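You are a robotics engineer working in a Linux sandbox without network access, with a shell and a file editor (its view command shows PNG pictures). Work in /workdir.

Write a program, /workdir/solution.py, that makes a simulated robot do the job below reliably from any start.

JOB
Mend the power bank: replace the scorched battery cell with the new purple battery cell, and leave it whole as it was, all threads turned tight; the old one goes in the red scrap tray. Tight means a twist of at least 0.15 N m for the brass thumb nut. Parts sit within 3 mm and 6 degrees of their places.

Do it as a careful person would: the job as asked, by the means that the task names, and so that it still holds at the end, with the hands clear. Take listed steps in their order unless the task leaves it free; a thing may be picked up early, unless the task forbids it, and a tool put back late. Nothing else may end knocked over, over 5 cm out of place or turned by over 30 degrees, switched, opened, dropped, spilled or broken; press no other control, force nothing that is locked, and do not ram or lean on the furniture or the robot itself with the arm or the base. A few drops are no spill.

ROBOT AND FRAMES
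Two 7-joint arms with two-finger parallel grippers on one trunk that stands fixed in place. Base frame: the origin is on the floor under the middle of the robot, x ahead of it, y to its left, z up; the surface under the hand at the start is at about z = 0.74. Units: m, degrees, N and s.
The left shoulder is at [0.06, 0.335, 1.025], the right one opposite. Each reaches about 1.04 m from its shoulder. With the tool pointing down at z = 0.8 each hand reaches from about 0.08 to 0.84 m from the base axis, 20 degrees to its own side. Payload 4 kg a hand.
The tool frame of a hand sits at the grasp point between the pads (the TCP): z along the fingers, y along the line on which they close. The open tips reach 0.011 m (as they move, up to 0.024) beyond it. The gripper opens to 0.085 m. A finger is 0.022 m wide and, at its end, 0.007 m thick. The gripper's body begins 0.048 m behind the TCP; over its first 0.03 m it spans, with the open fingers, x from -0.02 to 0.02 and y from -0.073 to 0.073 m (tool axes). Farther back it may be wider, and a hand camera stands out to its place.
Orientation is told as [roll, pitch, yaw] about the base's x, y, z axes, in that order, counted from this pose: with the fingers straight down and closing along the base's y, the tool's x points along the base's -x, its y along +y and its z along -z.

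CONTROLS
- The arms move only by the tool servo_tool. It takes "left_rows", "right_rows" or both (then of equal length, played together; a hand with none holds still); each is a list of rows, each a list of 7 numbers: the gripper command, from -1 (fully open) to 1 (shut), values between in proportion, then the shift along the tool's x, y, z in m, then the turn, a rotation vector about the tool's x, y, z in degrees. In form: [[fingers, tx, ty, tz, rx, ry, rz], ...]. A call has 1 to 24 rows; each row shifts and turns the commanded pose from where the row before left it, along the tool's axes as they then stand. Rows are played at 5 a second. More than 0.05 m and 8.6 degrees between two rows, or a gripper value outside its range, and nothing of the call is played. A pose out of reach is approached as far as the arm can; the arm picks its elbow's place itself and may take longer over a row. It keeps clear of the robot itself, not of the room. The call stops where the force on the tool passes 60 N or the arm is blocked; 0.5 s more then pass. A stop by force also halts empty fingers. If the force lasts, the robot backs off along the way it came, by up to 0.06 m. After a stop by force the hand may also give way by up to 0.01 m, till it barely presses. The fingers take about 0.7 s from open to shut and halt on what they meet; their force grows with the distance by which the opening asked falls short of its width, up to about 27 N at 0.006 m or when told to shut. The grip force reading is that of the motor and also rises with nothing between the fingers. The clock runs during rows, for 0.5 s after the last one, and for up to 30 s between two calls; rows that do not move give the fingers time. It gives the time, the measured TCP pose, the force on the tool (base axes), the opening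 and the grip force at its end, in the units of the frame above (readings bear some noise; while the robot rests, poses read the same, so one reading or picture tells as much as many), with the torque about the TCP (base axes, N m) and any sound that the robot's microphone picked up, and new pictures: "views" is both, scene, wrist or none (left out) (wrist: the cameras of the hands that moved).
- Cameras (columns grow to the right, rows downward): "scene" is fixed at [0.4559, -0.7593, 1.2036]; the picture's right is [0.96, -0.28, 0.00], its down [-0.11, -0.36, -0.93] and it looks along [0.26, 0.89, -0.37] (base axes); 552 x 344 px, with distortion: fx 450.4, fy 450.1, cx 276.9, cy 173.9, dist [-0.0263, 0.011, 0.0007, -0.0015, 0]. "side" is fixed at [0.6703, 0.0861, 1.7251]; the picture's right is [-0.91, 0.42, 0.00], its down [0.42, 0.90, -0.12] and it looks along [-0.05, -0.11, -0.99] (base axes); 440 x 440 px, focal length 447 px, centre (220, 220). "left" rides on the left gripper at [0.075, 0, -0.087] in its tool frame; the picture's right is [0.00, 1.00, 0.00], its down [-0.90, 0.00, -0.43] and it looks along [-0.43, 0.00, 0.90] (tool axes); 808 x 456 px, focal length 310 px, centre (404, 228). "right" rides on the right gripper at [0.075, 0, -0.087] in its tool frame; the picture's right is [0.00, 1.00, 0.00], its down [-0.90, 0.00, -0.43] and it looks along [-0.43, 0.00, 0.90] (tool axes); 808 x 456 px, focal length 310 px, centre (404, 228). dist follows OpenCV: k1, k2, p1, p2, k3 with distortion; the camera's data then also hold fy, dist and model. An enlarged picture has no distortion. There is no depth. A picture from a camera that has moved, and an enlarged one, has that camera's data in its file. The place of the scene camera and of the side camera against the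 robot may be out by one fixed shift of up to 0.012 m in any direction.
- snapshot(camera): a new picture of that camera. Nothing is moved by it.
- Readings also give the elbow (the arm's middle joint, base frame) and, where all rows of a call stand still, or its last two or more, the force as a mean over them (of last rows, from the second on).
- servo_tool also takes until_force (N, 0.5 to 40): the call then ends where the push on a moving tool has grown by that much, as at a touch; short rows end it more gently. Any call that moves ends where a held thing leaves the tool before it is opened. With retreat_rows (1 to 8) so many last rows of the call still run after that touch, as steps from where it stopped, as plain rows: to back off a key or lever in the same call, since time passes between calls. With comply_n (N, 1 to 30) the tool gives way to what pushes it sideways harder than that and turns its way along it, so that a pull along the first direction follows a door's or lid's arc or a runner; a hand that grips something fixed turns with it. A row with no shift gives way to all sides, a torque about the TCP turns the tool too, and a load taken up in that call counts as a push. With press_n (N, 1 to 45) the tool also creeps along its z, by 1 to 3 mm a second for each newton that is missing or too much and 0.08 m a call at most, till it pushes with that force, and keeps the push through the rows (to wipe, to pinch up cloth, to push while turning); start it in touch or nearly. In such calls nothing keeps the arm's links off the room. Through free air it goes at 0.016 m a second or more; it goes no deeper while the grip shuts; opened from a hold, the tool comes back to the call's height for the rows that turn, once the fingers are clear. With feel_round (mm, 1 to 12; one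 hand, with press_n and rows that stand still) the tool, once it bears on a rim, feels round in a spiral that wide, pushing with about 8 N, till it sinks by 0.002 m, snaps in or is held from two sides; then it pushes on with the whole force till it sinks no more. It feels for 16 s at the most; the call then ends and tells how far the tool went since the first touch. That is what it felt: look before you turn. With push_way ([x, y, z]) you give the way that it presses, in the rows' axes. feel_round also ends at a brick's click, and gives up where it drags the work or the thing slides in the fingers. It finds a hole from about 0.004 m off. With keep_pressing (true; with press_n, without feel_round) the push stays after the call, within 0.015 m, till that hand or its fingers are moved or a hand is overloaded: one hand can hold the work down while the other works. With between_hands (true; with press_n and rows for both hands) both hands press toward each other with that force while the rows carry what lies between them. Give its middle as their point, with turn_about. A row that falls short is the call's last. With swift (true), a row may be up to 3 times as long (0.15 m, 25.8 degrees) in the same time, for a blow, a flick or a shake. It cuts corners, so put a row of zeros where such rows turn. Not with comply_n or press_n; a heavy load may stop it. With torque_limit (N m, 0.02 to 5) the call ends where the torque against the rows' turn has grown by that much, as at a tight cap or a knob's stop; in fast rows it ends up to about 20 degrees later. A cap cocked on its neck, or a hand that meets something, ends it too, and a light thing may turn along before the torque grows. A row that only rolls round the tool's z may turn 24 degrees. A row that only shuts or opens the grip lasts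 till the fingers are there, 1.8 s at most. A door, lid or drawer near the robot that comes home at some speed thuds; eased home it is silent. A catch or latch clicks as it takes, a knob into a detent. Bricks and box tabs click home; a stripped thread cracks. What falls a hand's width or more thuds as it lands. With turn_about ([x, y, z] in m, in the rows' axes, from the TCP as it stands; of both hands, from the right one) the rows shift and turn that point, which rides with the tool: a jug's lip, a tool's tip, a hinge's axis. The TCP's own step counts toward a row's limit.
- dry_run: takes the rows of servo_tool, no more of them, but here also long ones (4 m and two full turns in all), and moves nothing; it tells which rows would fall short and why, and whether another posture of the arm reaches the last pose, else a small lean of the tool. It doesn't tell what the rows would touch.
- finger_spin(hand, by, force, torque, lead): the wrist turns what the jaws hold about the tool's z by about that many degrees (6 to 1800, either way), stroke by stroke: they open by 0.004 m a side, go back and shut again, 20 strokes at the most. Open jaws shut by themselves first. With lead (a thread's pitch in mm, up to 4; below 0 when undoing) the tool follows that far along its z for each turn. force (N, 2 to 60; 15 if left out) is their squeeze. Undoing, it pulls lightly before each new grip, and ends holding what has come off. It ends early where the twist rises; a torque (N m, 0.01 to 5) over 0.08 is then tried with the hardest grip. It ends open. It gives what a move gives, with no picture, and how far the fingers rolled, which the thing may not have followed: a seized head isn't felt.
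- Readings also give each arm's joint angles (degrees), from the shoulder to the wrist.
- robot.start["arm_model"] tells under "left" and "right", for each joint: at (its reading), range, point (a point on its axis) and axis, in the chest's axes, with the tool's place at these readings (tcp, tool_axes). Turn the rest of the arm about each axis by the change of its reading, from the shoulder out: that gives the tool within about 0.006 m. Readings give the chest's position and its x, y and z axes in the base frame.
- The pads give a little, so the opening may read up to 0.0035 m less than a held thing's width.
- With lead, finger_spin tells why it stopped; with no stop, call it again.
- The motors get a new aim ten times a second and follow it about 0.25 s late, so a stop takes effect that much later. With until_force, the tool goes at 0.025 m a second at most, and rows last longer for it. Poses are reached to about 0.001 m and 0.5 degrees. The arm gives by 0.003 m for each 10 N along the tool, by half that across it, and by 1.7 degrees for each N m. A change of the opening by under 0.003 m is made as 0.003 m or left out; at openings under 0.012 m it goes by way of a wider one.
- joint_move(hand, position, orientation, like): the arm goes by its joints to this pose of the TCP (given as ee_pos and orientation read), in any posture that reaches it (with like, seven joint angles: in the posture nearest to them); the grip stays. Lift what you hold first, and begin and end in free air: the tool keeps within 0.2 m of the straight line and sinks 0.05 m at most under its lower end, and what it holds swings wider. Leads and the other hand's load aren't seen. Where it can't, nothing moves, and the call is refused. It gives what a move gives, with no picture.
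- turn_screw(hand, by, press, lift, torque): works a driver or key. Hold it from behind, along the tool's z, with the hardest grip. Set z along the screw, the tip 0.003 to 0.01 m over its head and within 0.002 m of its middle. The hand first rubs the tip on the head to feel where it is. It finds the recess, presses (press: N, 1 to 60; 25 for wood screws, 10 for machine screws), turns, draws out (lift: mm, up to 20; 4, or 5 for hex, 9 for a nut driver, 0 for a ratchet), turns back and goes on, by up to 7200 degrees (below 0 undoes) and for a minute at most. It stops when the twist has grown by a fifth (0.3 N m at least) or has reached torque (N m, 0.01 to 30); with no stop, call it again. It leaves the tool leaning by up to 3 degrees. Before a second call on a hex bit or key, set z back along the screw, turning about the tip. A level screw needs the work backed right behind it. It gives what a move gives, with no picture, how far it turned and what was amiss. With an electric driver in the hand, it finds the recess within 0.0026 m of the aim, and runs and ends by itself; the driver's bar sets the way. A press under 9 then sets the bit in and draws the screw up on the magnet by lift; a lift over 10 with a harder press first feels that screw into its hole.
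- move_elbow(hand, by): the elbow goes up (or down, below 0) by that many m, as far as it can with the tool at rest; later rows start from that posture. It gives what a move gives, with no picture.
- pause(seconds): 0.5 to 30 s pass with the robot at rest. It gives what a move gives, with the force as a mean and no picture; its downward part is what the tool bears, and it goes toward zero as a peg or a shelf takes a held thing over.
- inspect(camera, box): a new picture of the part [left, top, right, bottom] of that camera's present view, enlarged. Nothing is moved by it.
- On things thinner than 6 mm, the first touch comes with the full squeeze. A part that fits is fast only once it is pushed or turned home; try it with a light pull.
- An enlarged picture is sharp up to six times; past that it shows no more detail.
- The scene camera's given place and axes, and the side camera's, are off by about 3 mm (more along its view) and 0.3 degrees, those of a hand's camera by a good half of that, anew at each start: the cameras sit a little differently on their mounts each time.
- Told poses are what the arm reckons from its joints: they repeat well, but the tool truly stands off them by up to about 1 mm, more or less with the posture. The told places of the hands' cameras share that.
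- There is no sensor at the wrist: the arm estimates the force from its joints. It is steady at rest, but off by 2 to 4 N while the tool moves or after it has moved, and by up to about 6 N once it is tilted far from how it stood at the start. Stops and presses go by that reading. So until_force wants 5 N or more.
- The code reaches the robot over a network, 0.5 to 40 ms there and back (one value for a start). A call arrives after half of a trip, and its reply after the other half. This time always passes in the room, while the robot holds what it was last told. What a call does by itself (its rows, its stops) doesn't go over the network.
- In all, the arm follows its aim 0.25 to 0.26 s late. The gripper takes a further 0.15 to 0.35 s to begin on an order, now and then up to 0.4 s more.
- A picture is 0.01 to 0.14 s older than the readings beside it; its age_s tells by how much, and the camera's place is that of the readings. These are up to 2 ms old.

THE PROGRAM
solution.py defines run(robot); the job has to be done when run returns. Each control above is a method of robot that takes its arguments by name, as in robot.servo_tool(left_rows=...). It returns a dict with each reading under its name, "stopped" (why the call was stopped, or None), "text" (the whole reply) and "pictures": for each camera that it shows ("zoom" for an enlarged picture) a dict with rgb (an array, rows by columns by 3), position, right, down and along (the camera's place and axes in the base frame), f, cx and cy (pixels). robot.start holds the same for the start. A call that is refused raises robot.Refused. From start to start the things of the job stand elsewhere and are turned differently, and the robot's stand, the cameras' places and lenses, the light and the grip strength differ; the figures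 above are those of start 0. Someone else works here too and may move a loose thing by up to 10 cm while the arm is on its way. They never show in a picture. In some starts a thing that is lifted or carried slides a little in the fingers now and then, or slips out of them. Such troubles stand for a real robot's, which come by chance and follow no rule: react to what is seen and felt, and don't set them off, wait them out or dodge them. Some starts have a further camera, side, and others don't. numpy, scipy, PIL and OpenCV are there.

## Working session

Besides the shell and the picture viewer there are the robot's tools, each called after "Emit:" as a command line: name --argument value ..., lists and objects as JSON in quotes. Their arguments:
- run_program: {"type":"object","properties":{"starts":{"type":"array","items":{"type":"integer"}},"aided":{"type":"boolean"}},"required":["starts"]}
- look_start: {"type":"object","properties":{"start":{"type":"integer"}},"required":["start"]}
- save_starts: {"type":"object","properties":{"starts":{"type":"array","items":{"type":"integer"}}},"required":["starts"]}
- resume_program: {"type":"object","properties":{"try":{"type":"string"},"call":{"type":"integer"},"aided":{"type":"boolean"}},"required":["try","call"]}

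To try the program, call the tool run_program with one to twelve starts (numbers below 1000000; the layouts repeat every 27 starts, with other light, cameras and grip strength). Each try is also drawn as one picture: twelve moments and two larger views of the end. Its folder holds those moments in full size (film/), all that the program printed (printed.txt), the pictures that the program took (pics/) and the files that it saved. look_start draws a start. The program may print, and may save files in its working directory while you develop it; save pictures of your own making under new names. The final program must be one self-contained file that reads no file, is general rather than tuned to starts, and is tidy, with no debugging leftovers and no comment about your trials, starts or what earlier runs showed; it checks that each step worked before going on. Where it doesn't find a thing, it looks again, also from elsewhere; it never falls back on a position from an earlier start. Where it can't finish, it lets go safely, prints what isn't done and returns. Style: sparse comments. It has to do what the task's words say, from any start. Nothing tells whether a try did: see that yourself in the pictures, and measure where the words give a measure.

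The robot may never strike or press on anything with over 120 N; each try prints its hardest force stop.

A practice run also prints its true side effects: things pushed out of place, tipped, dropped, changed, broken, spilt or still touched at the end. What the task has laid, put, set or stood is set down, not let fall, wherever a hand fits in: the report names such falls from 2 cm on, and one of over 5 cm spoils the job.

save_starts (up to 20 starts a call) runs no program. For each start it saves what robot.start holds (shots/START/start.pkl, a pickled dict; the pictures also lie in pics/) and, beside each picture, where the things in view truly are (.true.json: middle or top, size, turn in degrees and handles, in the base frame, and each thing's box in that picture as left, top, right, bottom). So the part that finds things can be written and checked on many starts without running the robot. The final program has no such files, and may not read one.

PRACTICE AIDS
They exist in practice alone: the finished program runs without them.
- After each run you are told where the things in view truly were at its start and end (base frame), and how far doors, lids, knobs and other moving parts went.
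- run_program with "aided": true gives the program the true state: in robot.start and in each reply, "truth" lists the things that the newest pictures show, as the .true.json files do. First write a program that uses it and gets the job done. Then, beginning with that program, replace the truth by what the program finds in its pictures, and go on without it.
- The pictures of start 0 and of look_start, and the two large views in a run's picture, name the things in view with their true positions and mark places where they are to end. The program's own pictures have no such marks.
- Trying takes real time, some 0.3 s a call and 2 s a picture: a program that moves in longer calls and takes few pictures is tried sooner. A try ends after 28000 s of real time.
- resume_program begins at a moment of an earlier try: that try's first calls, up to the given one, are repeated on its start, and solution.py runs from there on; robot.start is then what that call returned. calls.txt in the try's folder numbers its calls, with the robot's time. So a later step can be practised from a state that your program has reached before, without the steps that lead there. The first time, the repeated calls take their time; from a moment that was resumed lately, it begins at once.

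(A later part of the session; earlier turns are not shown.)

```bash
cd /workdir && cat src/d_view.py src/e_hand.py src/f_things.py
```

```text
# ---------------------------------------------------------------- pictures and edge fitting

FINEST = 4.5  # pixels
COLOURS = {  # ranges of hue, saturation and value
    "blue": ((190, 228), (0.28, 1), (0.1, 1)),
    "purple": ((238, 300), (0.18, 1), (0.12, 1)),
    "red": ((-20, 14), (0.45, 1), (0.2, 1)),
    "pink": ((-40, 14), (0.12, 0.45), (0.35, 1)),
    "brown": ((14, 42), (0.3, 1), (0.1, 0.8)),
    "yellow": ((25, 75), (0.3, 1), (0.2, 1)),
    "green": ((100, 180), (0.12, 1), (0.1, 1)),
    "light": ((-40, 320), (0, 0.33), (0.22, 1)),
    "dark": ((-40, 320), (0, 1), (0, 0.5)),
}


class View:
    """A picture with its camera's pose, and the things known to stand in the way."""

    def __init__(self, picture, camera, blockers=()):
        self.rgb, self.camera, self.blockers = picture["rgb"], camera, list(blockers)
        self.f, self.centre = picture["f"], np.array([picture["cx"], picture["cy"]]) - 0.5
        self.size = np.array(self.rgb.shape[1::-1])
        tone = cv2.GaussianBlur(16 * np.sqrt(self.rgb.astype(np.float32) + 6), (0, 0), 0.8)
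        self.gx = cv2.Sobel(tone, -1, 1, 0, scale=1 / 8)
        self.gy = cv2.Sobel(tone, -1, 0, 1, scale=1 / 8)
        self.grain = max(0.25, float(np.median(np.linalg.norm(self.gx[::4, ::4], axis=2))))
        self.hsv = cv2.cvtColor(cv2.GaussianBlur(self.rgb.astype(np.float32) / 255, (0, 0), 1), cv2.COLOR_RGB2HSV)
        self.hsv[..., 0] -= 360 * (self.hsv[..., 0] > 320)
        self._maps = {}

    def project(self, points):
        q = apply(inv(self.camera), points)
        return q[..., :2] / np.maximum(q[..., 2:], 1e-3) * self.f + self.centre

    def pixels(self, points):
        """Rows and columns in a map with a blank border."""
        uv = np.clip(self.project(points) + 1.5, 0, self.size + 1).astype(np.int32)
        return uv[..., 1], uv[..., 0]

    def scale(self, point):
        """Pixels to the mm at a point."""
        return self.f * MM / max(apply(inv(self.camera), point)[2], 0.03)

    def clear(self, points, others=()):
        uv = self.project(points)
        seen = ((uv > 4) & (uv < self.size - 5)).all(1)
        for shape, T in [*self.blockers, *others]:
            seen &= ~shape.hides(apply(inv(T), points), apply(inv(T), self.camera[:3, 3]), 1.2 * MM)
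        return seen

    def edges(self, shape, T, others=(), anywhere=False):
        """The shape's edge points in sight (own frame), their normals in the picture, and which run along y."""
        eye = apply(inv(T), self.camera[:3, 3])
        points, tangents = shape.edges(eye, FINEST / self.f)
        seen = ~shape.hides(points, eye, -0.25 * MM) & (anywhere or self.clear(apply(T, points), others))
        points, tangents = points[seen], tangents[seen]
        t = self.project(apply(T, points + tangents * 1e-4)) - self.project(apply(T, points))
        t /= np.linalg.norm(t, axis=1, keepdims=True) + 1e-12
        return points, np.c_[-t[:, 1], t[:, 0]], np.abs(tangents[:, 1]) > 0.72

    def mask(self, colour):
        if colour not in self._maps:
            low, high = np.array(COLOURS[colour]).T
            mask = ((self.hsv >= low) & (self.hsv <= high)).all(2)
            if colour == "yellow":
                mask |= self.hsv[..., 2] > 0.9
            self._maps[colour] = np.pad(mask, 1)
        return self._maps[colour]

    def share(self, colour, points):
        return float(self.mask(colour)[self.pixels(points)].mean())

    def colour_match(self, shape, T, others=()):
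        """The share of the shape's patches in sight that have their colours; None if none is in sight."""
        shares = []
        for colour, points in shape.patches:
            points = apply(T, points)
            seen = self.clear(points, others)
            if seen.sum() >= 0.4 * len(seen):
                shares.append(min(1, self.share(colour, points[seen]) * (1.6 if colour == "brown" else 1)))
        return float(np.mean(shares)) if shares else None

    def edge_maps(self, blur):
        """How clearly an edge runs near each pixel, for eight directions."""
        if blur not in self._maps:
            xx, xy, yy = ((a * b).sum(2) for a, b in ((self.gx, self.gx), (self.gx, self.gy), (self.gy, self.gy)))
            maps = []
            for a in np.arange(8) * np.pi / 8:
                across = np.maximum((xx - yy) * np.cos(2 * a) + 2 * xy * np.sin(2 * a), 0)
                m = across ** 2 / ((xx + yy + 1e-6) * (xx + yy + (4 * self.grain) ** 2))
                m = cv2.dilate(m.astype(np.float32), np.ones((blur, blur), np.uint8))
                maps.append(np.pad(cv2.GaussianBlur(m, (0, 0), 0.4 * blur), 1))
            self._maps[blur] = np.array(maps)
        return self._maps[blur]

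    def nearest_edges(self, uv, normals, reach):
        """Offsets along the normals to the best edge within reach, and whether there is one."""
        steps = np.linspace(-reach, reach, 2 * int(2 * reach) + 3)
        along = np.c_[normals[:, 1], -normals[:, 0]]
        across = sideways = 0
        for k in (-1.5, 0, 1.5):
            at = ((uv + k * along)[:, None] + steps[:, None] * normals[:, None]).astype(np.float32)
            gx, gy = (cv2.remap(g, at[..., 0], at[..., 1], cv2.INTER_CUBIC, borderMode=cv2.BORDER_REPLICATE)
                      for g in (self.gx, self.gy))
            across = across + (gx * normals[:, :1, None] + gy * normals[:, 1:, None]) / 3
            sideways = sideways + (gx * along[:, :1, None] + gy * along[:, 1:, None]) / 3
        m, sideways = np.linalg.norm(across, axis=2), np.linalg.norm(sideways, axis=2)
        mid = m[:, 1:-1]
        peak = (mid > m[:, :-2]) & (mid >= m[:, 2:]) & (mid > 2.5 * self.grain) & (mid > 2 * sideways[:, 1:-1])
        merit = peak * np.sqrt(mid) * np.exp(-0.8 * (steps[1:-1] / reach) ** 2)
        i, best = np.arange(len(uv)), merit.argmax(1) + 1
        a, b, c = m[i, best - 1], m[i, best], m[i, best + 1]
        fraction = np.clip(0.5 * (a - c) / np.minimum(a - 2 * b + c, -1e-6), -0.5, 0.5)
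        return steps[best] + fraction * (steps[1] - steps[0]), merit.max(1) > 0


def search(shape, T, view, axis, play, swing, step, others=(), taken=()):
    """The pose that matches edges and colours best, on a grid of shifts across an axis and turns about it."""
    maps = view.edge_maps(2 * int(0.5 * step * view.scale(T[:3, 3]) + 0.3) + 1)
    ticks = step * MM * np.arange(-(play // step), play // step + 1)
    grid = np.array(list(itertools.product(ticks, ticks))) @ np.delete(np.eye(3), np.abs(axis).argmax(), 0)
    moves = (grid @ T[:3, :3].T)[:, None]
    bias = -0.04 * np.linalg.norm(grid, axis=1) / (play * MM)
    for point in taken:
        bias -= np.linalg.norm((T[:3, 3] + moves[:, 0] - point)[:, :2], axis=1) < 15 * MM
    stride = np.degrees(1.3 * step * MM / np.linalg.norm(shape.marks[:, 0], axis=1).max())
    wide, best = play > 30, (-np.inf, T)
    patches = [(colour, points[wide | view.clear(apply(T, points), others)]) for colour, points in shape.patches]
    for angle in np.linspace(-swing, swing, 2 * int(np.ceil(swing / stride)) + 1):
        turned = T @ turn(axis, angle)
        points, normals, lengthwise = view.edges(shape, turned, others, wide)
        direction = np.round(np.arctan2(normals[:, 1], normals[:, 0]) / np.pi * 8).astype(int) % 8
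        score = bias - 0.02 * abs(angle) / max(swing, 1)
        for group in map(np.flatnonzero, (lengthwise, ~lengthwise)):
            if len(group) > 3:
                group = group[::1 + len(group) // (36 if wide else 120)]
                score = score + maps[(direction[group], *view.pixels(apply(turned, points[group]) + moves))].mean(1) / 2
        for colour, points in patches:
            if len(points):
                score = score + view.mask(colour)[view.pixels(apply(turned, points) + moves)].mean(1) * 0.6 / len(patches)
        if score.max() > best[0]:
            best = score.max(), T @ pose(grid[score.argmax()]) @ turn(axis, angle)
    return best[1]


def refine(shape, T, views, slack, others=(), anchor=None):
    """Fit the pose to the nearest edges. Returns it with the share of edge points that were met."""
    anchor = T if anchor is None else anchor
    for reach in (1.6, 1.1, 0.7, 0.5, 0.5):
        matches, groups, hits = [], [], []
        for view in views:
            points, normals, lengthwise = view.edges(shape, T, others)
            if len(points):
                scale = view.scale(apply(T, points).mean(0))
                uv = view.project(apply(T, points))
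                offset, found = view.nearest_edges(uv, normals, max(1.5, reach * scale))
                target = (uv * normals).sum(1) + offset
                matches.append((view, points[found], normals[found], target[found], max(0.45, 0.2 * reach * scale)))
                groups += list(lengthwise)
                hits += list(found)
        if sum(hits) < 10:
            return T, 0.0

        def misfit(P):
            return np.concatenate([((v.project(apply(P, p)) * n).sum(1) - t) / s for v, p, n, t, s in matches])

        for _ in range(4):
            r = misfit(T)
            J = np.array([(misfit(T @ twist(1e-6 * e)) - r) / 1e-6 for e in np.eye(6)]).T
            w = 0.25 / (1 + (r / 1.5) ** 2) ** 2
            away = untwist(inv(anchor) @ T)
            T = T @ twist(-np.linalg.solve((J.T * w) @ J + np.diag(slack ** -2.0), (J.T * w) @ r + away / slack ** 2))
    groups, hits = np.array(groups), np.array(hits)
    hits[hits] = np.abs(misfit(T)) < 2.5
    return T, min(hits[group].sum() / max(group.sum(), 8) for group in (groups, ~groups))


def fit(shape, T, views, play, swing, slack, axis=Z, others=(), taken=()):
    """Find a shape within play (mm) and swing (degrees) of a pose. Returns its pose and a score from 0 to 1."""
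    guess, step = T, np.clip(play / 10, 0.7, 4)
    while True:
        T = search(shape, T, views[0], axis, play, swing, step, others, taken)
        if step < 1.1:
            break
        play, step = 1.6 * step, max(0.7, step / 2.5)
        swing = min(swing, np.degrees(1.3 * play * MM / np.linalg.norm(shape.marks[:, 0], axis=1).max()))
    results = []
    for start in (T,) if len(taken) or distance(T, guess) > 12 else (T, guess):
        T, met = refine(shape, start, views, slack, others)
        colours = views[0].colour_match(shape, T, others)
        results.append((T, met if colours is None else min(met, 1.5 * colours ** 2)))
    return results[-1] if results[-1][1] > results[0][1] + 0.05 else results[0]


# ---------------------------------------------------------------- hands

ARM_LENGTH, HAND_LENGTH = 0.73, 0.3095
WORKING_YAWS = (62, 298)  # the wrist's roll ends near a yaw of 0, so the hands turn by way of 180
WIDE_OPEN = 85


def tool_pose(position, yaw, lean=(0, 0, 0)):
    return pose(position, Rotation.from_rotvec(lean).as_matrix()) @ turn(Z, yaw) @ DOWN


def attitude(T):
    """A tool's yaw (0 to 360) and its lean (a rotation vector)."""
    axis = np.cross(-Z, T[:3, 2])
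    lean = axis * np.arccos(np.clip(-T[2, 2], -1, 1)) / max(np.linalg.norm(axis), 1e-9)
    return yaw_of(Rotation.from_rotvec(-lean).as_matrix() @ T[:3, :3]) % 360, lean


def tips_on(T, yaw, lean, gap):
    """The tool pose that sets the lowest edge of the fingertips on a point."""
    edge = np.sign(lean) * (7 + 4 * np.sin(np.radians(abs(lean))))
    return T @ turn(Z, yaw) @ DOWN @ turn(Y, lean) @ shift(x=edge, z=-tip_reach(gap))


class Hand:
    def __init__(self, robot, name):
        self.robot, self.name, self.side = robot, name, 1 if name == "left" else -1
        self.shoulder = np.array([0.06, 0.335 * self.side, 1.025])
        self.easy_yaw = 180 - 20 * self.side
        self.load = self.grip = self.held = self.other = None
        self.bracing = False
        self.read(robot.start)
        self.aim, self.opening = self.pose, WIDE_OPEN
        picture = robot.start["pictures"][name]
        axes = Rotation.from_matrix(np.array([picture[k] for k in ("right", "down", "along")]).T).as_matrix()
        self.mount = inv(self.pose) @ pose(picture["position"], axes)

    def read(self, reply):
        axes = Rotation.from_euler("xyz", reply[self.name + "_orientation"], degrees=True).as_matrix()
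        self.pose = pose(reply[self.name + "_ee_pos"], axes) @ DOWN
        self.gap = reply[self.name + "_finger_gap"] / MM
        self.torque = reply[self.name + "_wrist_torque"][2]
        self.roll = reply[self.name + "_joint angles"][6]
        self.stopped = reply["stopped"]
        if self.load:
            if self.gap < self.grip.width - 4 or "left the tool" in (self.stopped or ""):
                lost, self.load = self.load, None
                self.aim, lost.astray = self.pose, True
                raise Setback(f"the {lost.name} slipped from the fingers")
            self.load.pose = self.pose @ self.held

    def call(self, control, **arguments):
        try:
            reply = getattr(self.robot, control)(**arguments)
        except self.robot.Refused as refusal:
            self.aim = self.pose
            raise Setback(f"{control} was refused: {refusal}") from None
        self.read(reply)
        if self.stopped or "out of reach" in reply["text"] or control in ("joint_move", "finger_spin"):
            self.aim = self.pose
        return reply

    def stretch(self, T, offsets=0):
        """How far the wrist is from the shoulder."""
        return np.linalg.norm(T[:3, 3] + offsets - HAND_LENGTH * T[:3, 2] - self.shoulder, axis=-1)

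    def can_work_at(self, T, offsets=0):
        return (WORKING_YAWS[0] < attitude(T)[0] < WORKING_YAWS[1]) & (self.stretch(raised(T, 55), offsets) < ARM_LENGTH)

    def yaw(self):
        """The tool's yaw, counted on past 0 and 360 as the wrist has rolled."""
        by_roll = self.easy_yaw - self.side * self.roll
        return by_roll + wrap(attitude(self.aim)[0] - by_roll)

    def way(self, start, end, fractions):
        (yaw0, lean0), (yaw1, lean1) = attitude(start), attitude(end)
        if abs(wrap(yaw1 - yaw0)) < 5:
            yaw0 = yaw1 + wrap(yaw0 - yaw1)
        elif start is self.aim:
            yaw0 = self.yaw()
        return [tool_pose(start[:3, 3] + s * (end - start)[:3, 3], yaw0 + s * (yaw1 - yaw0), lean0 + s * (lean1 - lean0))
                for s in fractions]

    def play(self, poses, **options):
        """Go through poses. Returns whether the arm ran to the end."""
        for i in range(0, len(poses), 24):
            rows = []
            for T in poses[i:i + 24]:
                step, self.aim = untwist(inv(self.aim) @ T), T
                rows.append([float(v) for v in (1 - 2 * self.opening / WIDE_OPEN, *step[:3], *np.degrees(step[3:]))])
            self.call("servo_tool", **{self.name + "_rows": rows}, **options)
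            if self.stopped:
                return False
        return True

    def move(self, *waypoints, stride=None):
        poses, start, stride = [], self.aim, stride or (28 if self.load else 45)
        for end in waypoints:
            fine = self.way(start, end, np.linspace(0, 1, 9))
            turned = sum(np.degrees(np.linalg.norm(untwist(inv(a) @ b)[3:])) for a, b in zip(fine, fine[1:]))
            n = int(np.ceil(max(distance(start, end) / stride, turned / 8)))
            steps = np.r_[0.4, np.ones(n), 0.3]
            if distance(start, end) > 0.2 or turned > 0.1:
                poses += self.way(start, end, np.cumsum(steps) / steps.sum())
                start = end
        if not self.play(poses):
            raise Setback(f"the {self.name} arm was stopped: {self.stopped}")

    def rise(self, mm, stride=None):
        self.move(raised(self.aim, mm), stride=stride)

    def settle(self, target, degrees=0.4):
        """Move to a pose and work off the steady part of what the readings say is left."""
        self.move(target)
        for gain in (0.8, 0.5, 0.35):
            error = np.clip(untwist(inv(self.pose) @ target), -spread(8, 3), spread(8, 3))
            error[3:] *= np.degrees(np.abs(error[3:])) > (0.4, 0.4, degrees)
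            if np.linalg.norm(error[:2]) < 0.4 * MM and not error[3:].any():
                break
            self.play([self.aim @ twist(gain * error)] * 2)
            self.aim = target
        if distance(self.pose, target) > 4:
            raise Setback(f"the {self.name} hand does not reach its place")

    def feel(self, target, force=6):
        """Creep straight toward a pose. Returns whether something was touched on the way."""
        length = distance(self.aim, target)
        left = np.r_[np.arange(length - 5, 10, -5), np.arange(min(length - 1, 10), 0, -2), 0]
        return not self.play(self.way(self.aim, target, 1 - left / max(length, 1e-6)), until_force=force)

    def lower(self, target, force=6):
        """Go down till the hand bears on something. Returns how far (mm) it stays above the target."""
        self.feel(raised(target, -2 - 0.6 * force), force)
        return height_over(self.pose, target)

    def feel_in(self, target):
        """Let a held part that bears on a rim feel its way in. Returns how far (mm) it stays above the target."""
        self.play([self.aim] * 2, press_n=8, feel_round=3)
        self.aim = self.pose
        return height_over(self.pose, target)

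    def open(self, opening):
        self.load = None
        if opening != self.opening:
            self.opening = opening
            self.play([self.aim])

    def shut(self):
        self.opening = 0
        self.play([self.aim])

    def take(self, part, grip):
        self.load, self.grip, self.held = part, grip, inv(grip.tool)
        part.seated = False

    def twirl(self, degrees, pitch=0):
        """Turn about the tool's axis, clockwise from above, following a thread."""
        n = int(np.ceil(abs(degrees) / 16))
        if not self.play([self.aim @ shift(z=pitch * a / 360) @ turn(Z, a) for a in np.linspace(0, degrees, n + 1)[1:]]):
            raise Setback(f"the {self.name} hand was stopped in a turn: {self.stopped}")

    def body(self):
        things = [(finger_shape(round(self.gap)), self.pose)]
        return things + ([(self.load.shape, self.load.pose)] if self.load else [])

    def look(self, point=None, size=None):
        """A picture from the hand's camera, enlarged round a point so that size (mm) fits in."""
        if point is None:
            picture = self.robot.snapshot(camera=self.name)["pictures"][self.name]
        else:
            wide = self.robot.start["pictures"][self.name]
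            q = apply(inv(self.pose @ self.mount), point)
            frame = np.array(wide["rgb"].shape[1::-1])
            half = frame / 2 * np.clip(wide["f"] * size * MM / q[2] / frame[1], 0.18, 1)
            centre = np.clip(q[:2] / q[2] * wide["f"] + (wide["cx"], wide["cy"]), half, frame - half)
            box = [int(round(v)) for v in (*(centre - half), *(centre + half))]
            picture = self.robot.inspect(camera=self.name, box=box)["pictures"]["zoom"]
        return View(picture, self.pose @ self.mount, self.body()[:1] + self.other.body())

    def calibrate(self):
        """Correct the camera's place on the hand by where it sees the open fingertips."""
        self.open(WIDE_OPEN)
        view = self.look(apply(self.pose, -8 * MM * X), 80)
        view.camera, view.blockers = self.mount, []
        shape = fingertip_shape(self.gap)
        fits = [fit(shape, pose(self.mount[:3, 2] * depth * MM), [view], 5, 0, spread(4, 0.15))
                for depth in np.arange(-6, 7, 1.5)]
        T, score = max(fits, key=lambda result: result[1])
        if score > 0.8:
            self.mount = inv(T) @ self.mount
        return score > 0.8


# ---------------------------------------------------------------- things and ways to grip them

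Grip = collections.namedtuple("Grip", "cost hand tool width opening")  # tool: the TCP in the part's frame


class Thing:
    sure = 0.5  # the score from which a fit counts

    def __init__(self, name, shape, symmetry=180):
        self.name, self.shape, self.symmetry = name, shape, symmetry
        self.pose = self.seat = None
        self.seated = self.astray = False
        self.rest_z = -shape.bounds()[0][2] / MM
        self.span = 2 * np.linalg.norm(shape.bounds()[1][:2]) / MM

    def outline(self):
        return block(*(np.array(self.shape.bounds()).T / MM))

    def tidy(self, T, up=Z):
        return T


class Part(Thing):
    """A thing that comes off the bank.

    seat: its pose in the bank's frame; travel: how far above that it first meets the bank;
    pinch: the point between the pads; room: how far the fingers may go below that point.
    """

    yaws, leans, along = (90, 270), (0, -5, 5, -10, 10), 0

    def __init__(self, name, shape, seat, travel, width, pinch_z, room, symmetry=360):
        super().__init__(name, shape, symmetry)
        self.seat, self.travel, self.width, self.pinch_z, self.room = seat, travel, width, pinch_z, room
        self.opening, self.seated, self.misses = width + 11, True, 0

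    def tool(self, yaw, lean=0, roll=0, along=None, width=None, opening=None):
        """The TCP in the part's frame, leant about the line of closing and rolled about the part's y."""
        a, r = np.radians([abs(lean), abs(roll)])
        aside = 5.5 * min(1, abs(lean) / 40)
        room = (self.room - ((opening or self.opening) / 2 + 7) * np.sin(r)) / np.cos(r)
        depth = min(5.5, (room - (11 - aside) * np.sin(a)) / np.cos(a))
        return (shift(y=self.along if along is None else along, z=self.pinch_z) @ turn(Y, roll) @ turn(Z, yaw) @ DOWN
                @ turn(Y, lean) @ shift(x=np.sign(lean) * aside, z=depth - tip_reach(width or self.width)))

    def grips(self, hands):
        return [Grip(0.3 * abs(lean) + 0.5 * (yaw == 90), hand, self.tool(yaw, lean), self.width, self.opening)
                for hand in hands for yaw in self.yaws for lean in self.leans]

    def awkward_grips(self, hands):
        return self.grips(hands)

    def is_home(self, T):
        """Whether a pose in the bank's frame is the seat."""
        return distance(T, self.seat) < 3 and abs(yaw_of(inv(self.seat) @ T)) < 4 and tilt_of(T) < 2.5


class Board(Part):
    yaws, leans = (0, 180), (0, -4, 4)


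class Nut(Part):
    yaws, leans, untouched = range(0, 360, 30), (0,), True

    def grips(self, hands):
        grips = [Grip(0, hand, self.tool(yaw), self.width, self.opening) for hand in hands for yaw in self.yaws]
        return [g._replace(cost=abs(attitude(self.pose @ g.tool)[0] - 180) / 60) for g in grips]

    def is_home(self, T):
        return distance(T, self.seat) < THREAD_LENGTH + 2


class Cell(Part):
    LENGTH = 64

    def __init__(self, name, colour):
        super().__init__(name, cell_shape(colour), None, 19, 18.4, 0, 7.6)
        self.seated, self.rest_z, self.opening = False, CELL_RADIUS, 28

    def grips(self, hands, leans=(0, -6, 6, -12, 12, -18, 18, -24, 24)):
        return [Grip(0.1 * abs(lean), hand, self.tool(yaw, lean), self.width, self.opening)
                for hand in hands for yaw in self.yaws for lean in leans]

    def awkward_grips(self, hands):
        """Grips for a cell that lies far off or close to something."""
        grips = []
        for hand, yaw, lean in itertools.product(hands, (0, 90, 180, 270), range(-24, 55, 6)):
            if yaw in self.yaws:
                grips += [Grip(0.1 * abs(lean) + 0.2 * abs(roll) + 0.2 * abs(along) + 0.6 * (28 - opening), hand,
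                               self.tool(yaw, lean, roll, along, opening=opening), self.width, opening)
                          for roll in (0, -7, 7, -13, 13) for along in (0, -12, 12) for opening in (28, 24)]
            else:
                grips += [Grip(2 + 0.1 * abs(lean) + 0.6 * (76 - opening), hand,
                               self.tool(yaw, lean, width=self.LENGTH), self.LENGTH, opening) for opening in (76, 72)]
        return grips

    def tidy(self, T, up=Z):
        """The same pose, rolled about the cell's axis so that its z points up."""
        up = T[:3, :3].T @ up
        return T @ turn(Y, np.degrees(np.arctan2(up[0], up[2])))
```

```bash
cd /workdir && cat src/g_bench.py
```

```text
# ---------------------------------------------------------------- the bench: what is where, and how to get about

LYING, LOOSE = spread((8, 8, 2.5), (0.3, 0.3, 8)), spread((8, 8, 4), (4, 4, 8))
CLOSED, PITCHED = spread((8, 8, 0.4), (0.3, 0.3, 8)), spread((8, 8, 4), (4, 0.5, 8))
MAP_HALF = 480
SURVEY = [(0, 0), (130, -130), (0, -230), (0, 230), (130, 130), (-110, 0), (250, -60), (130, -330), (130, 330)]


class Bench:
    def __init__(self, robot):
        self.robot = robot
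        self.hands = self.left, self.right = Hand(robot, "left"), Hand(robot, "right")
        self.left.other, self.right.other = self.right, self.left
        self.mat, self.tray = Thing("mat", mat_shape()), Thing("tray", tray_shape())
        self.mat.rest_z, self.mat.symmetry = 0, 30
        self.bank, self.cradle = Thing("bank", base_shape(SLOTS)), Thing("cradle", cradle_shape())
        self.cover = Part("cover", cover_shape(), shift(z=PLATE_Z), 33, 40, 20, 5.5)
        self.cover.along = 12
        self.board = Board("board", board_shape(), shift(z=DIVIDER_Z + 6), 5, 26, 4, 2.9)
        self.retainer = Part("retainer", retainer_shape(), shift(z=DIVIDER_Z), 11, 24, 3, 3.1, 180)
        self.nuts = [Nut("nut", nut_shape(), shift(y=k * STUD_Y, z=NUT_Z), 5.5, 24.4, 8.5, 5.5, 30) for k in (-1, 1)]
        self.cells = self.old_cell, self.new_cell = Cell("scorched cell", "brown"), Cell("new cell", "purple")
        self.parts = [self.cover, self.retainer, self.board, *self.nuts, *self.cells]
        self.tray.sure = self.old_cell.sure = 0.35
        self.filled, self.spots, self.blocked, self.last_survey = SLOTS, {}, [], None

    # ------------------------------------------------------------ room

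    def obstacles(self, *but):
        things = [self.bank, self.tray, self.cradle, *self.parts]
        held = [hand.load for hand in self.hands]
        return [t for t in things if t.pose is not None and not t.astray and t not in but and t not in held]

    def room(self, points, *but):
        """How close (mm) points come to the things on the bench."""
        return min(t.shape.gap_to(apply(inv(t.pose), points)).min() for t in self.obstacles(*but)) / MM

    def room_behind(self, points, part):
        """The same for the leaflet, which leans back behind the mat and may stand right behind a part."""
        q = apply(inv(self.mat.pose), points)
        foot = max(0.165, apply(inv(self.mat.pose) @ part.pose, part.shape.skin())[:, 0].max() + 4 * MM)
        return (foot + 0.35 * q[:, 2] - q[:, 0]).min() / MM

    def travel(self, hand, target):
        """Take a hand to a pose, as low as it can pass over everything."""
        if not hand.other.bracing and not hand.other.load:
            self.retire(hand.other)
        self.cross(hand, target)

    def passing_height(self, hand, start, end):
        points = hand_points(round(hand.gap))
        if hand.load:
            points = np.vstack([points, apply(hand.held, hand.load.shape.skin())])
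        n = 3 + int(distance(start, end) / 8 + abs(attitude(start)[0] - attitude(end)[0]) / 4)
        poses = np.array(hand.way(start, end, np.linspace(0, 1, n)))
        poses[:, 2, 3] = 0
        swept = np.vstack([apply(T, points) for T in poses])
        height = MAT_Z + 29 * MM - swept[:, 2].min()
        margin = 3 + 0.025 * hand.load.span if hand.load else 8
        for thing in self.obstacles():
            flat = apply(inv(levelled(thing.pose)), swept)[:, :2]
            for low, high in thing.shape.solids:
                over = ((flat > low[:2] - 7 * MM) & (flat < high[:2] + 7 * MM)).all(1)
                if over.any():
                    top = apply(thing.pose, list(itertools.product(*zip(low, high))))[:, 2].max()
                    height = max(height, top + margin * MM - swept[over, 2].min())
        return height

    def cross(self, hand, target):
        height = max(self.passing_height(hand, hand.aim, target), hand.aim[2, 3] if hand.load else 0)
        hand.move(at_least(hand.aim, height))
        hand.move(at_least(target, height), target)

    def rest_pose(self, hand):
        return tool_pose((0.44, 0.4 * hand.side, 0.98), 180)

    def retire(self, hand):
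        if distance(hand.aim, self.rest_pose(hand)) > 20:
            self.cross(hand, self.rest_pose(hand))

    # ------------------------------------------------------------ finding things

    def outermost(self, thing):
        """The closed bank is known by its cover."""
        return self.cover if thing is self.bank and self.cover.seated else thing

    def looks(self, thing):
        shape = thing.shape
        for part in (self.retainer, self.board):
            if thing is self.bank and part.seated:
                shape = shape.carrying(part.shape, part.seat[:3, 3])
        return shape

    def in_the_way(self, thing, T):
        """What may hide a thing that stands at a pose."""
        things = self.obstacles(thing) + [hand.load for hand in self.hands if hand.load not in (None, thing)]
        if thing is not self.outermost(self.bank):
            return [(t.shape, t.pose) for t in things]
        bank, on_it = (T, self.cells) if thing is self.bank else (T @ inv(thing.seat), self.nuts)
        return ([(t.shape, t.pose) for t in things if t is not self.bank and not t.seated]
                + [(p.shape, bank @ p.seat) for p in on_it if p.seated])

    def place_bank(self, T):
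        self.bank.pose = T
        for part in self.parts:
            if part.seated:
                part.pose = T @ part.seat

    def on_bank(self, T):
        return self.bank.pose is not None and (np.abs((inv(self.bank.pose) @ T)[:2, 3]) < (0.022, 0.136)).all()

    def rested(self, thing, T):
        """A seen pose, set exactly on what bears the thing where that is plain."""
        on_mat = self.mat.pose is None or (np.abs((inv(self.mat.pose) @ T)[:2, 3]) < (0.127, 0.262)).all()
        z = thing.pose[2, 3] if thing.seated else (MAT_Z if on_mat else TABLE_Z) + thing.rest_z * MM
        plain = abs(T[2, 3] - z) < 3 * MM and tilt_of(T) < 3 and (thing.seated or not self.on_bank(T))
        return level(*T[:2, 3], z, yaw_of(T)) if plain or thing in (self.mat, self.bank) else T

    def note(self, thing, T):
        if thing is self.outermost(self.bank):
            self.place_bank(self.rested(self.bank, T if thing is self.bank else T @ inv(thing.seat)))
        else:
            thing.pose = self.rested(thing, thing.tidy(T))
        thing.astray = False

    def sight(self, thing, views, guess=None):
        """Look for a thing close to where it is thought to be. Returns its pose as the camera has it, or None."""
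        shown = self.outermost(thing)
        guess = shown.pose if guess is None else guess
        loose = isinstance(shown, Cell) or shown.astray or tilt_of(guess) > 2
        slack = LOOSE if loose else CLOSED if shown is self.cover and shown.seated else LYING
        T, score = fit(self.looks(shown), guess, views, 9, 15 if shown.span < 80 else 4, slack,
                       others=self.in_the_way(shown, guess))
        if score < shown.sure:
            return None
        self.note(shown, T)
        return T if shown is thing else T @ inv(shown.seat)

    def expect(self, thing, views):
        T = self.sight(thing, views)
        if T is None:
            raise Setback(f"the {thing.name} is not where it was")
        return T

    def survey(self, point, height=0.33):
        """A picture from high above a point, with the hand that took it."""
        hand = min((h for h in self.hands if not h.load and not h.bracing),
                   key=lambda h: np.linalg.norm(point - h.shoulder))
        outward = np.cross(point - hand.shoulder, Z)
        for lean in np.radians(np.arange(12, 60, 4)):
            T = tool_pose((0, 0, 0), 180, lean * outward / np.linalg.norm(outward))
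            T[:3, 3] = np.r_[point[:2], MAT_Z] - apply(T @ hand.mount, (0, -0.2 * height, height))
            if hand.stretch(T) < ARM_LENGTH - 0.02:
                break
        if self.last_survey is None or self.last_survey[0] is not hand.aim or distance(hand.aim, T) > 60:
            self.travel(hand, T)
            hand.open(WIDE_OPEN)
            self.last_survey = hand.aim, hand.look()
        return hand, self.last_survey[1]

    def find(self, thing, needed=True):
        """Look for a thing all over the bench, from one place after another."""
        thing, self.spots = self.outermost(thing), {}
        middle = level(0.65, 0, MAT_Z) if self.mat.pose is None else self.mat.pose
        points = [apply(middle, np.r_[p, 0] * MM) for p in SURVEY[:None if needed else 3]]
        if thing.pose is not None:
            points.insert(0, thing.pose[:3, 3])
        heights = [thing.seat[2, 3] / MM if thing.seated else thing.rest_z]
        if thing.astray and thing.seat is not None:
            heights += [thing.seat[2, 3] / MM + k * thing.travel for k in (0, 0.5, 1)]
        taken = [nut.pose[:3, 3] for nut in self.nuts if nut is not thing and thing in self.nuts]
        if thing is self.new_cell:
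            taken = [apply(self.bank.pose, (0, (slot + y) * MM, 0)) for slot in self.filled for y in (-20, 0, 20)]
        yaw = 0 if thing.pose is None else yaw_of(thing.pose)
        for point in points:
            view = self.survey(point)[1]
            for z in heights:
                guess = level(*point[:2], MAT_Z + z * MM, yaw)
                T = fit(self.looks(thing), guess, [view], 270, thing.symmetry / 2, LYING, taken=taken)[0]
                if (view.colour_match(thing.shape, T) or 0) > 0.55 and self.confirm(thing, T):
                    return
        if needed:
            raise Failed(f"the {thing.name} is nowhere to be seen")

    def confirm(self, thing, T):
        """Take a closer look at what may be the thing."""
        hand, view = self.survey(T[:3, 3])
        T = fit(self.looks(thing), T, [view], 20, 5, LYING)[0]
        if self.sight(thing, [hand.look(T[:3, 3], thing.span + 30) if thing.span < 150 else view], T) is None:
            return False
        if thing.seat is not None and not thing.seated:
            thing.seated = thing.is_home(inv(self.bank.pose) @ thing.pose)
            self.place_bank(self.bank.pose)
        return True

    # ------------------------------------------------------------ places on the mat

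    def room_map(self, shapes):
        """Signed distances from the shapes' footprints, on a mm grid round the mat's middle."""
        free = np.ones((2 * MAP_HALF, 2 * MAP_HALF), np.uint8)
        for shape, T in shapes:
            corners = apply(inv(self.mat.pose) @ T, shape.corners())[:, 1::-1] / MM + MAP_HALF
            cv2.fillConvexPoly(free, cv2.convexHull(corners.astype(np.int32)), 0)
        return cv2.distanceTransform(free, cv2.DIST_L2, 3) - cv2.distanceTransform(1 - free, cv2.DIST_L2, 3)

    def places(self, part, grips, finger_map, part_map):
        """Rows of merit, x, y and yaw for places on the mat where a part can be handled with these grips."""
        grid = np.array([(x, y) for x in range(-114, 115, 4) for y in range(-248, 249, 8)])
        low, high = np.array(part.shape.bounds()) / MM
        overhang = np.r_[-4, np.clip(high[1] - 60, -4, 25), 0]
        footing = np.array(list(itertools.product(*zip(low + overhang, high - overhang)))) * MM
        area = np.array([(x, y, 0) for x in np.linspace(low[0], high[0], 3)
                         for y in np.linspace(low[1], high[1], 3 + int(high[1] / 8))]) * MM
        now, rows = inv(self.mat.pose) @ part.pose, []
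        for yaw in range(0, 360, 45):
            T = turn(Z, yaw) @ shift(z=part.rest_z)
            spots = grid[(np.abs(grid) + np.abs(apply(T, footing))[:, :2].max(0) / MM < (125, 260)).all(1)]
            for grip in grips:
                spots = spots[grip.hand.can_work_at(self.mat.pose @ T @ grip.tool, spots @ self.mat.pose[:3, :2].T * MM)]
            fingers = np.vstack([apply(T @ grip.tool, hand_points(grip.opening)) for grip in grips])
            merit = -0.025 * np.linalg.norm(spots - now[:2, 3] / MM, axis=1) - 0.015 * abs(wrap(yaw - yaw_of(now)))
            for points, room in ((fingers[fingers[:, 2] < 42 * MM], finger_map), (apply(T, area), part_map)):
                cells = np.unique(np.round(points[:, :2] / MM).astype(int), axis=0) + spots[:, None] + MAP_HALF
                gap = room[cells[..., 0], cells[..., 1]].min(1)
                merit += np.minimum(gap, 13) - 4 * np.maximum(4 - gap, 0)
            rows.append(np.c_[merit, spots, np.full(len(spots), yaw)])
        return np.vstack(rows)

    def on_mat(self, part, row):
        return self.mat.pose @ shift(row[1], row[2], part.rest_z) @ turn(Z, row[3])

    def finger_zone(self, grip, T):
        """The room that the open fingers take at a part."""
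        tip, half = tip_reach(grip.width), grip.opening / 2 + 13
        return block(both(14), both(half), (tip - 60, tip)), T @ grip.tool

    def surroundings(self, *but):
        things = [(t.outline(), t.pose) for t in self.obstacles(*but)] + self.blocked
        zones = [(block(both(36), both(140), (0, 50)), self.bank.pose)] + [zone for _, zone in self.spots.values()]
        if self.new_cell in self.obstacles(*but):
            zones.append((block(both(30), both(40), both(20)), self.new_cell.pose))
        return things, zones

    def arrange(self, parts, things, zones, breadth=9):
        """Places for several parts at once: their total merit, and each one's pose and finger zone."""
        if not parts:
            return 0, {}
        part, choices, maps = parts[0], {}, (self.room_map(things), self.room_map(things + zones))
        for hand, yaw in itertools.product(self.hands, (180,) if part in self.nuts else (90, 180, 270)):
            grips = [g for g in part.grips([hand]) if hand.can_work_at(part.pose @ g.tool)
                     and abs(attitude(part.pose @ g.tool)[0] - yaw) < 45
                     and (part not in self.nuts or hand is self.worker_for(part))]
            for grip in sorted(grips, key=lambda g: g.cost)[:1]:
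                rows = self.places(part, [grip], *maps)
                for row in rows[np.argsort(rows[:, 0])[-400:]] - (grip.cost, 0, 0, 0):
                    region = row[1] // 60, row[2] // 80, row[3] % 180
                    choices[region] = max(choices.get(region, (row, grip)), (row, grip), key=lambda c: c[0][0])
        best = -np.inf, {}
        for row, grip in sorted(choices.values(), key=lambda c: -c[0][0])[:breadth]:
            T = self.on_mat(part, row)
            zone = self.finger_zone(grip, T)
            total, rest = self.arrange(parts[1:], things + [(part.outline(), T)], zones + [zone], max(1, breadth // 3))
            if row[0] + total > best[0]:
                best = row[0] + total, {part: (T, zone), **rest}
        return best

    def worker_for(self, nut):
        return self.left if nut.seat[1, 3] > 0 else self.right
```

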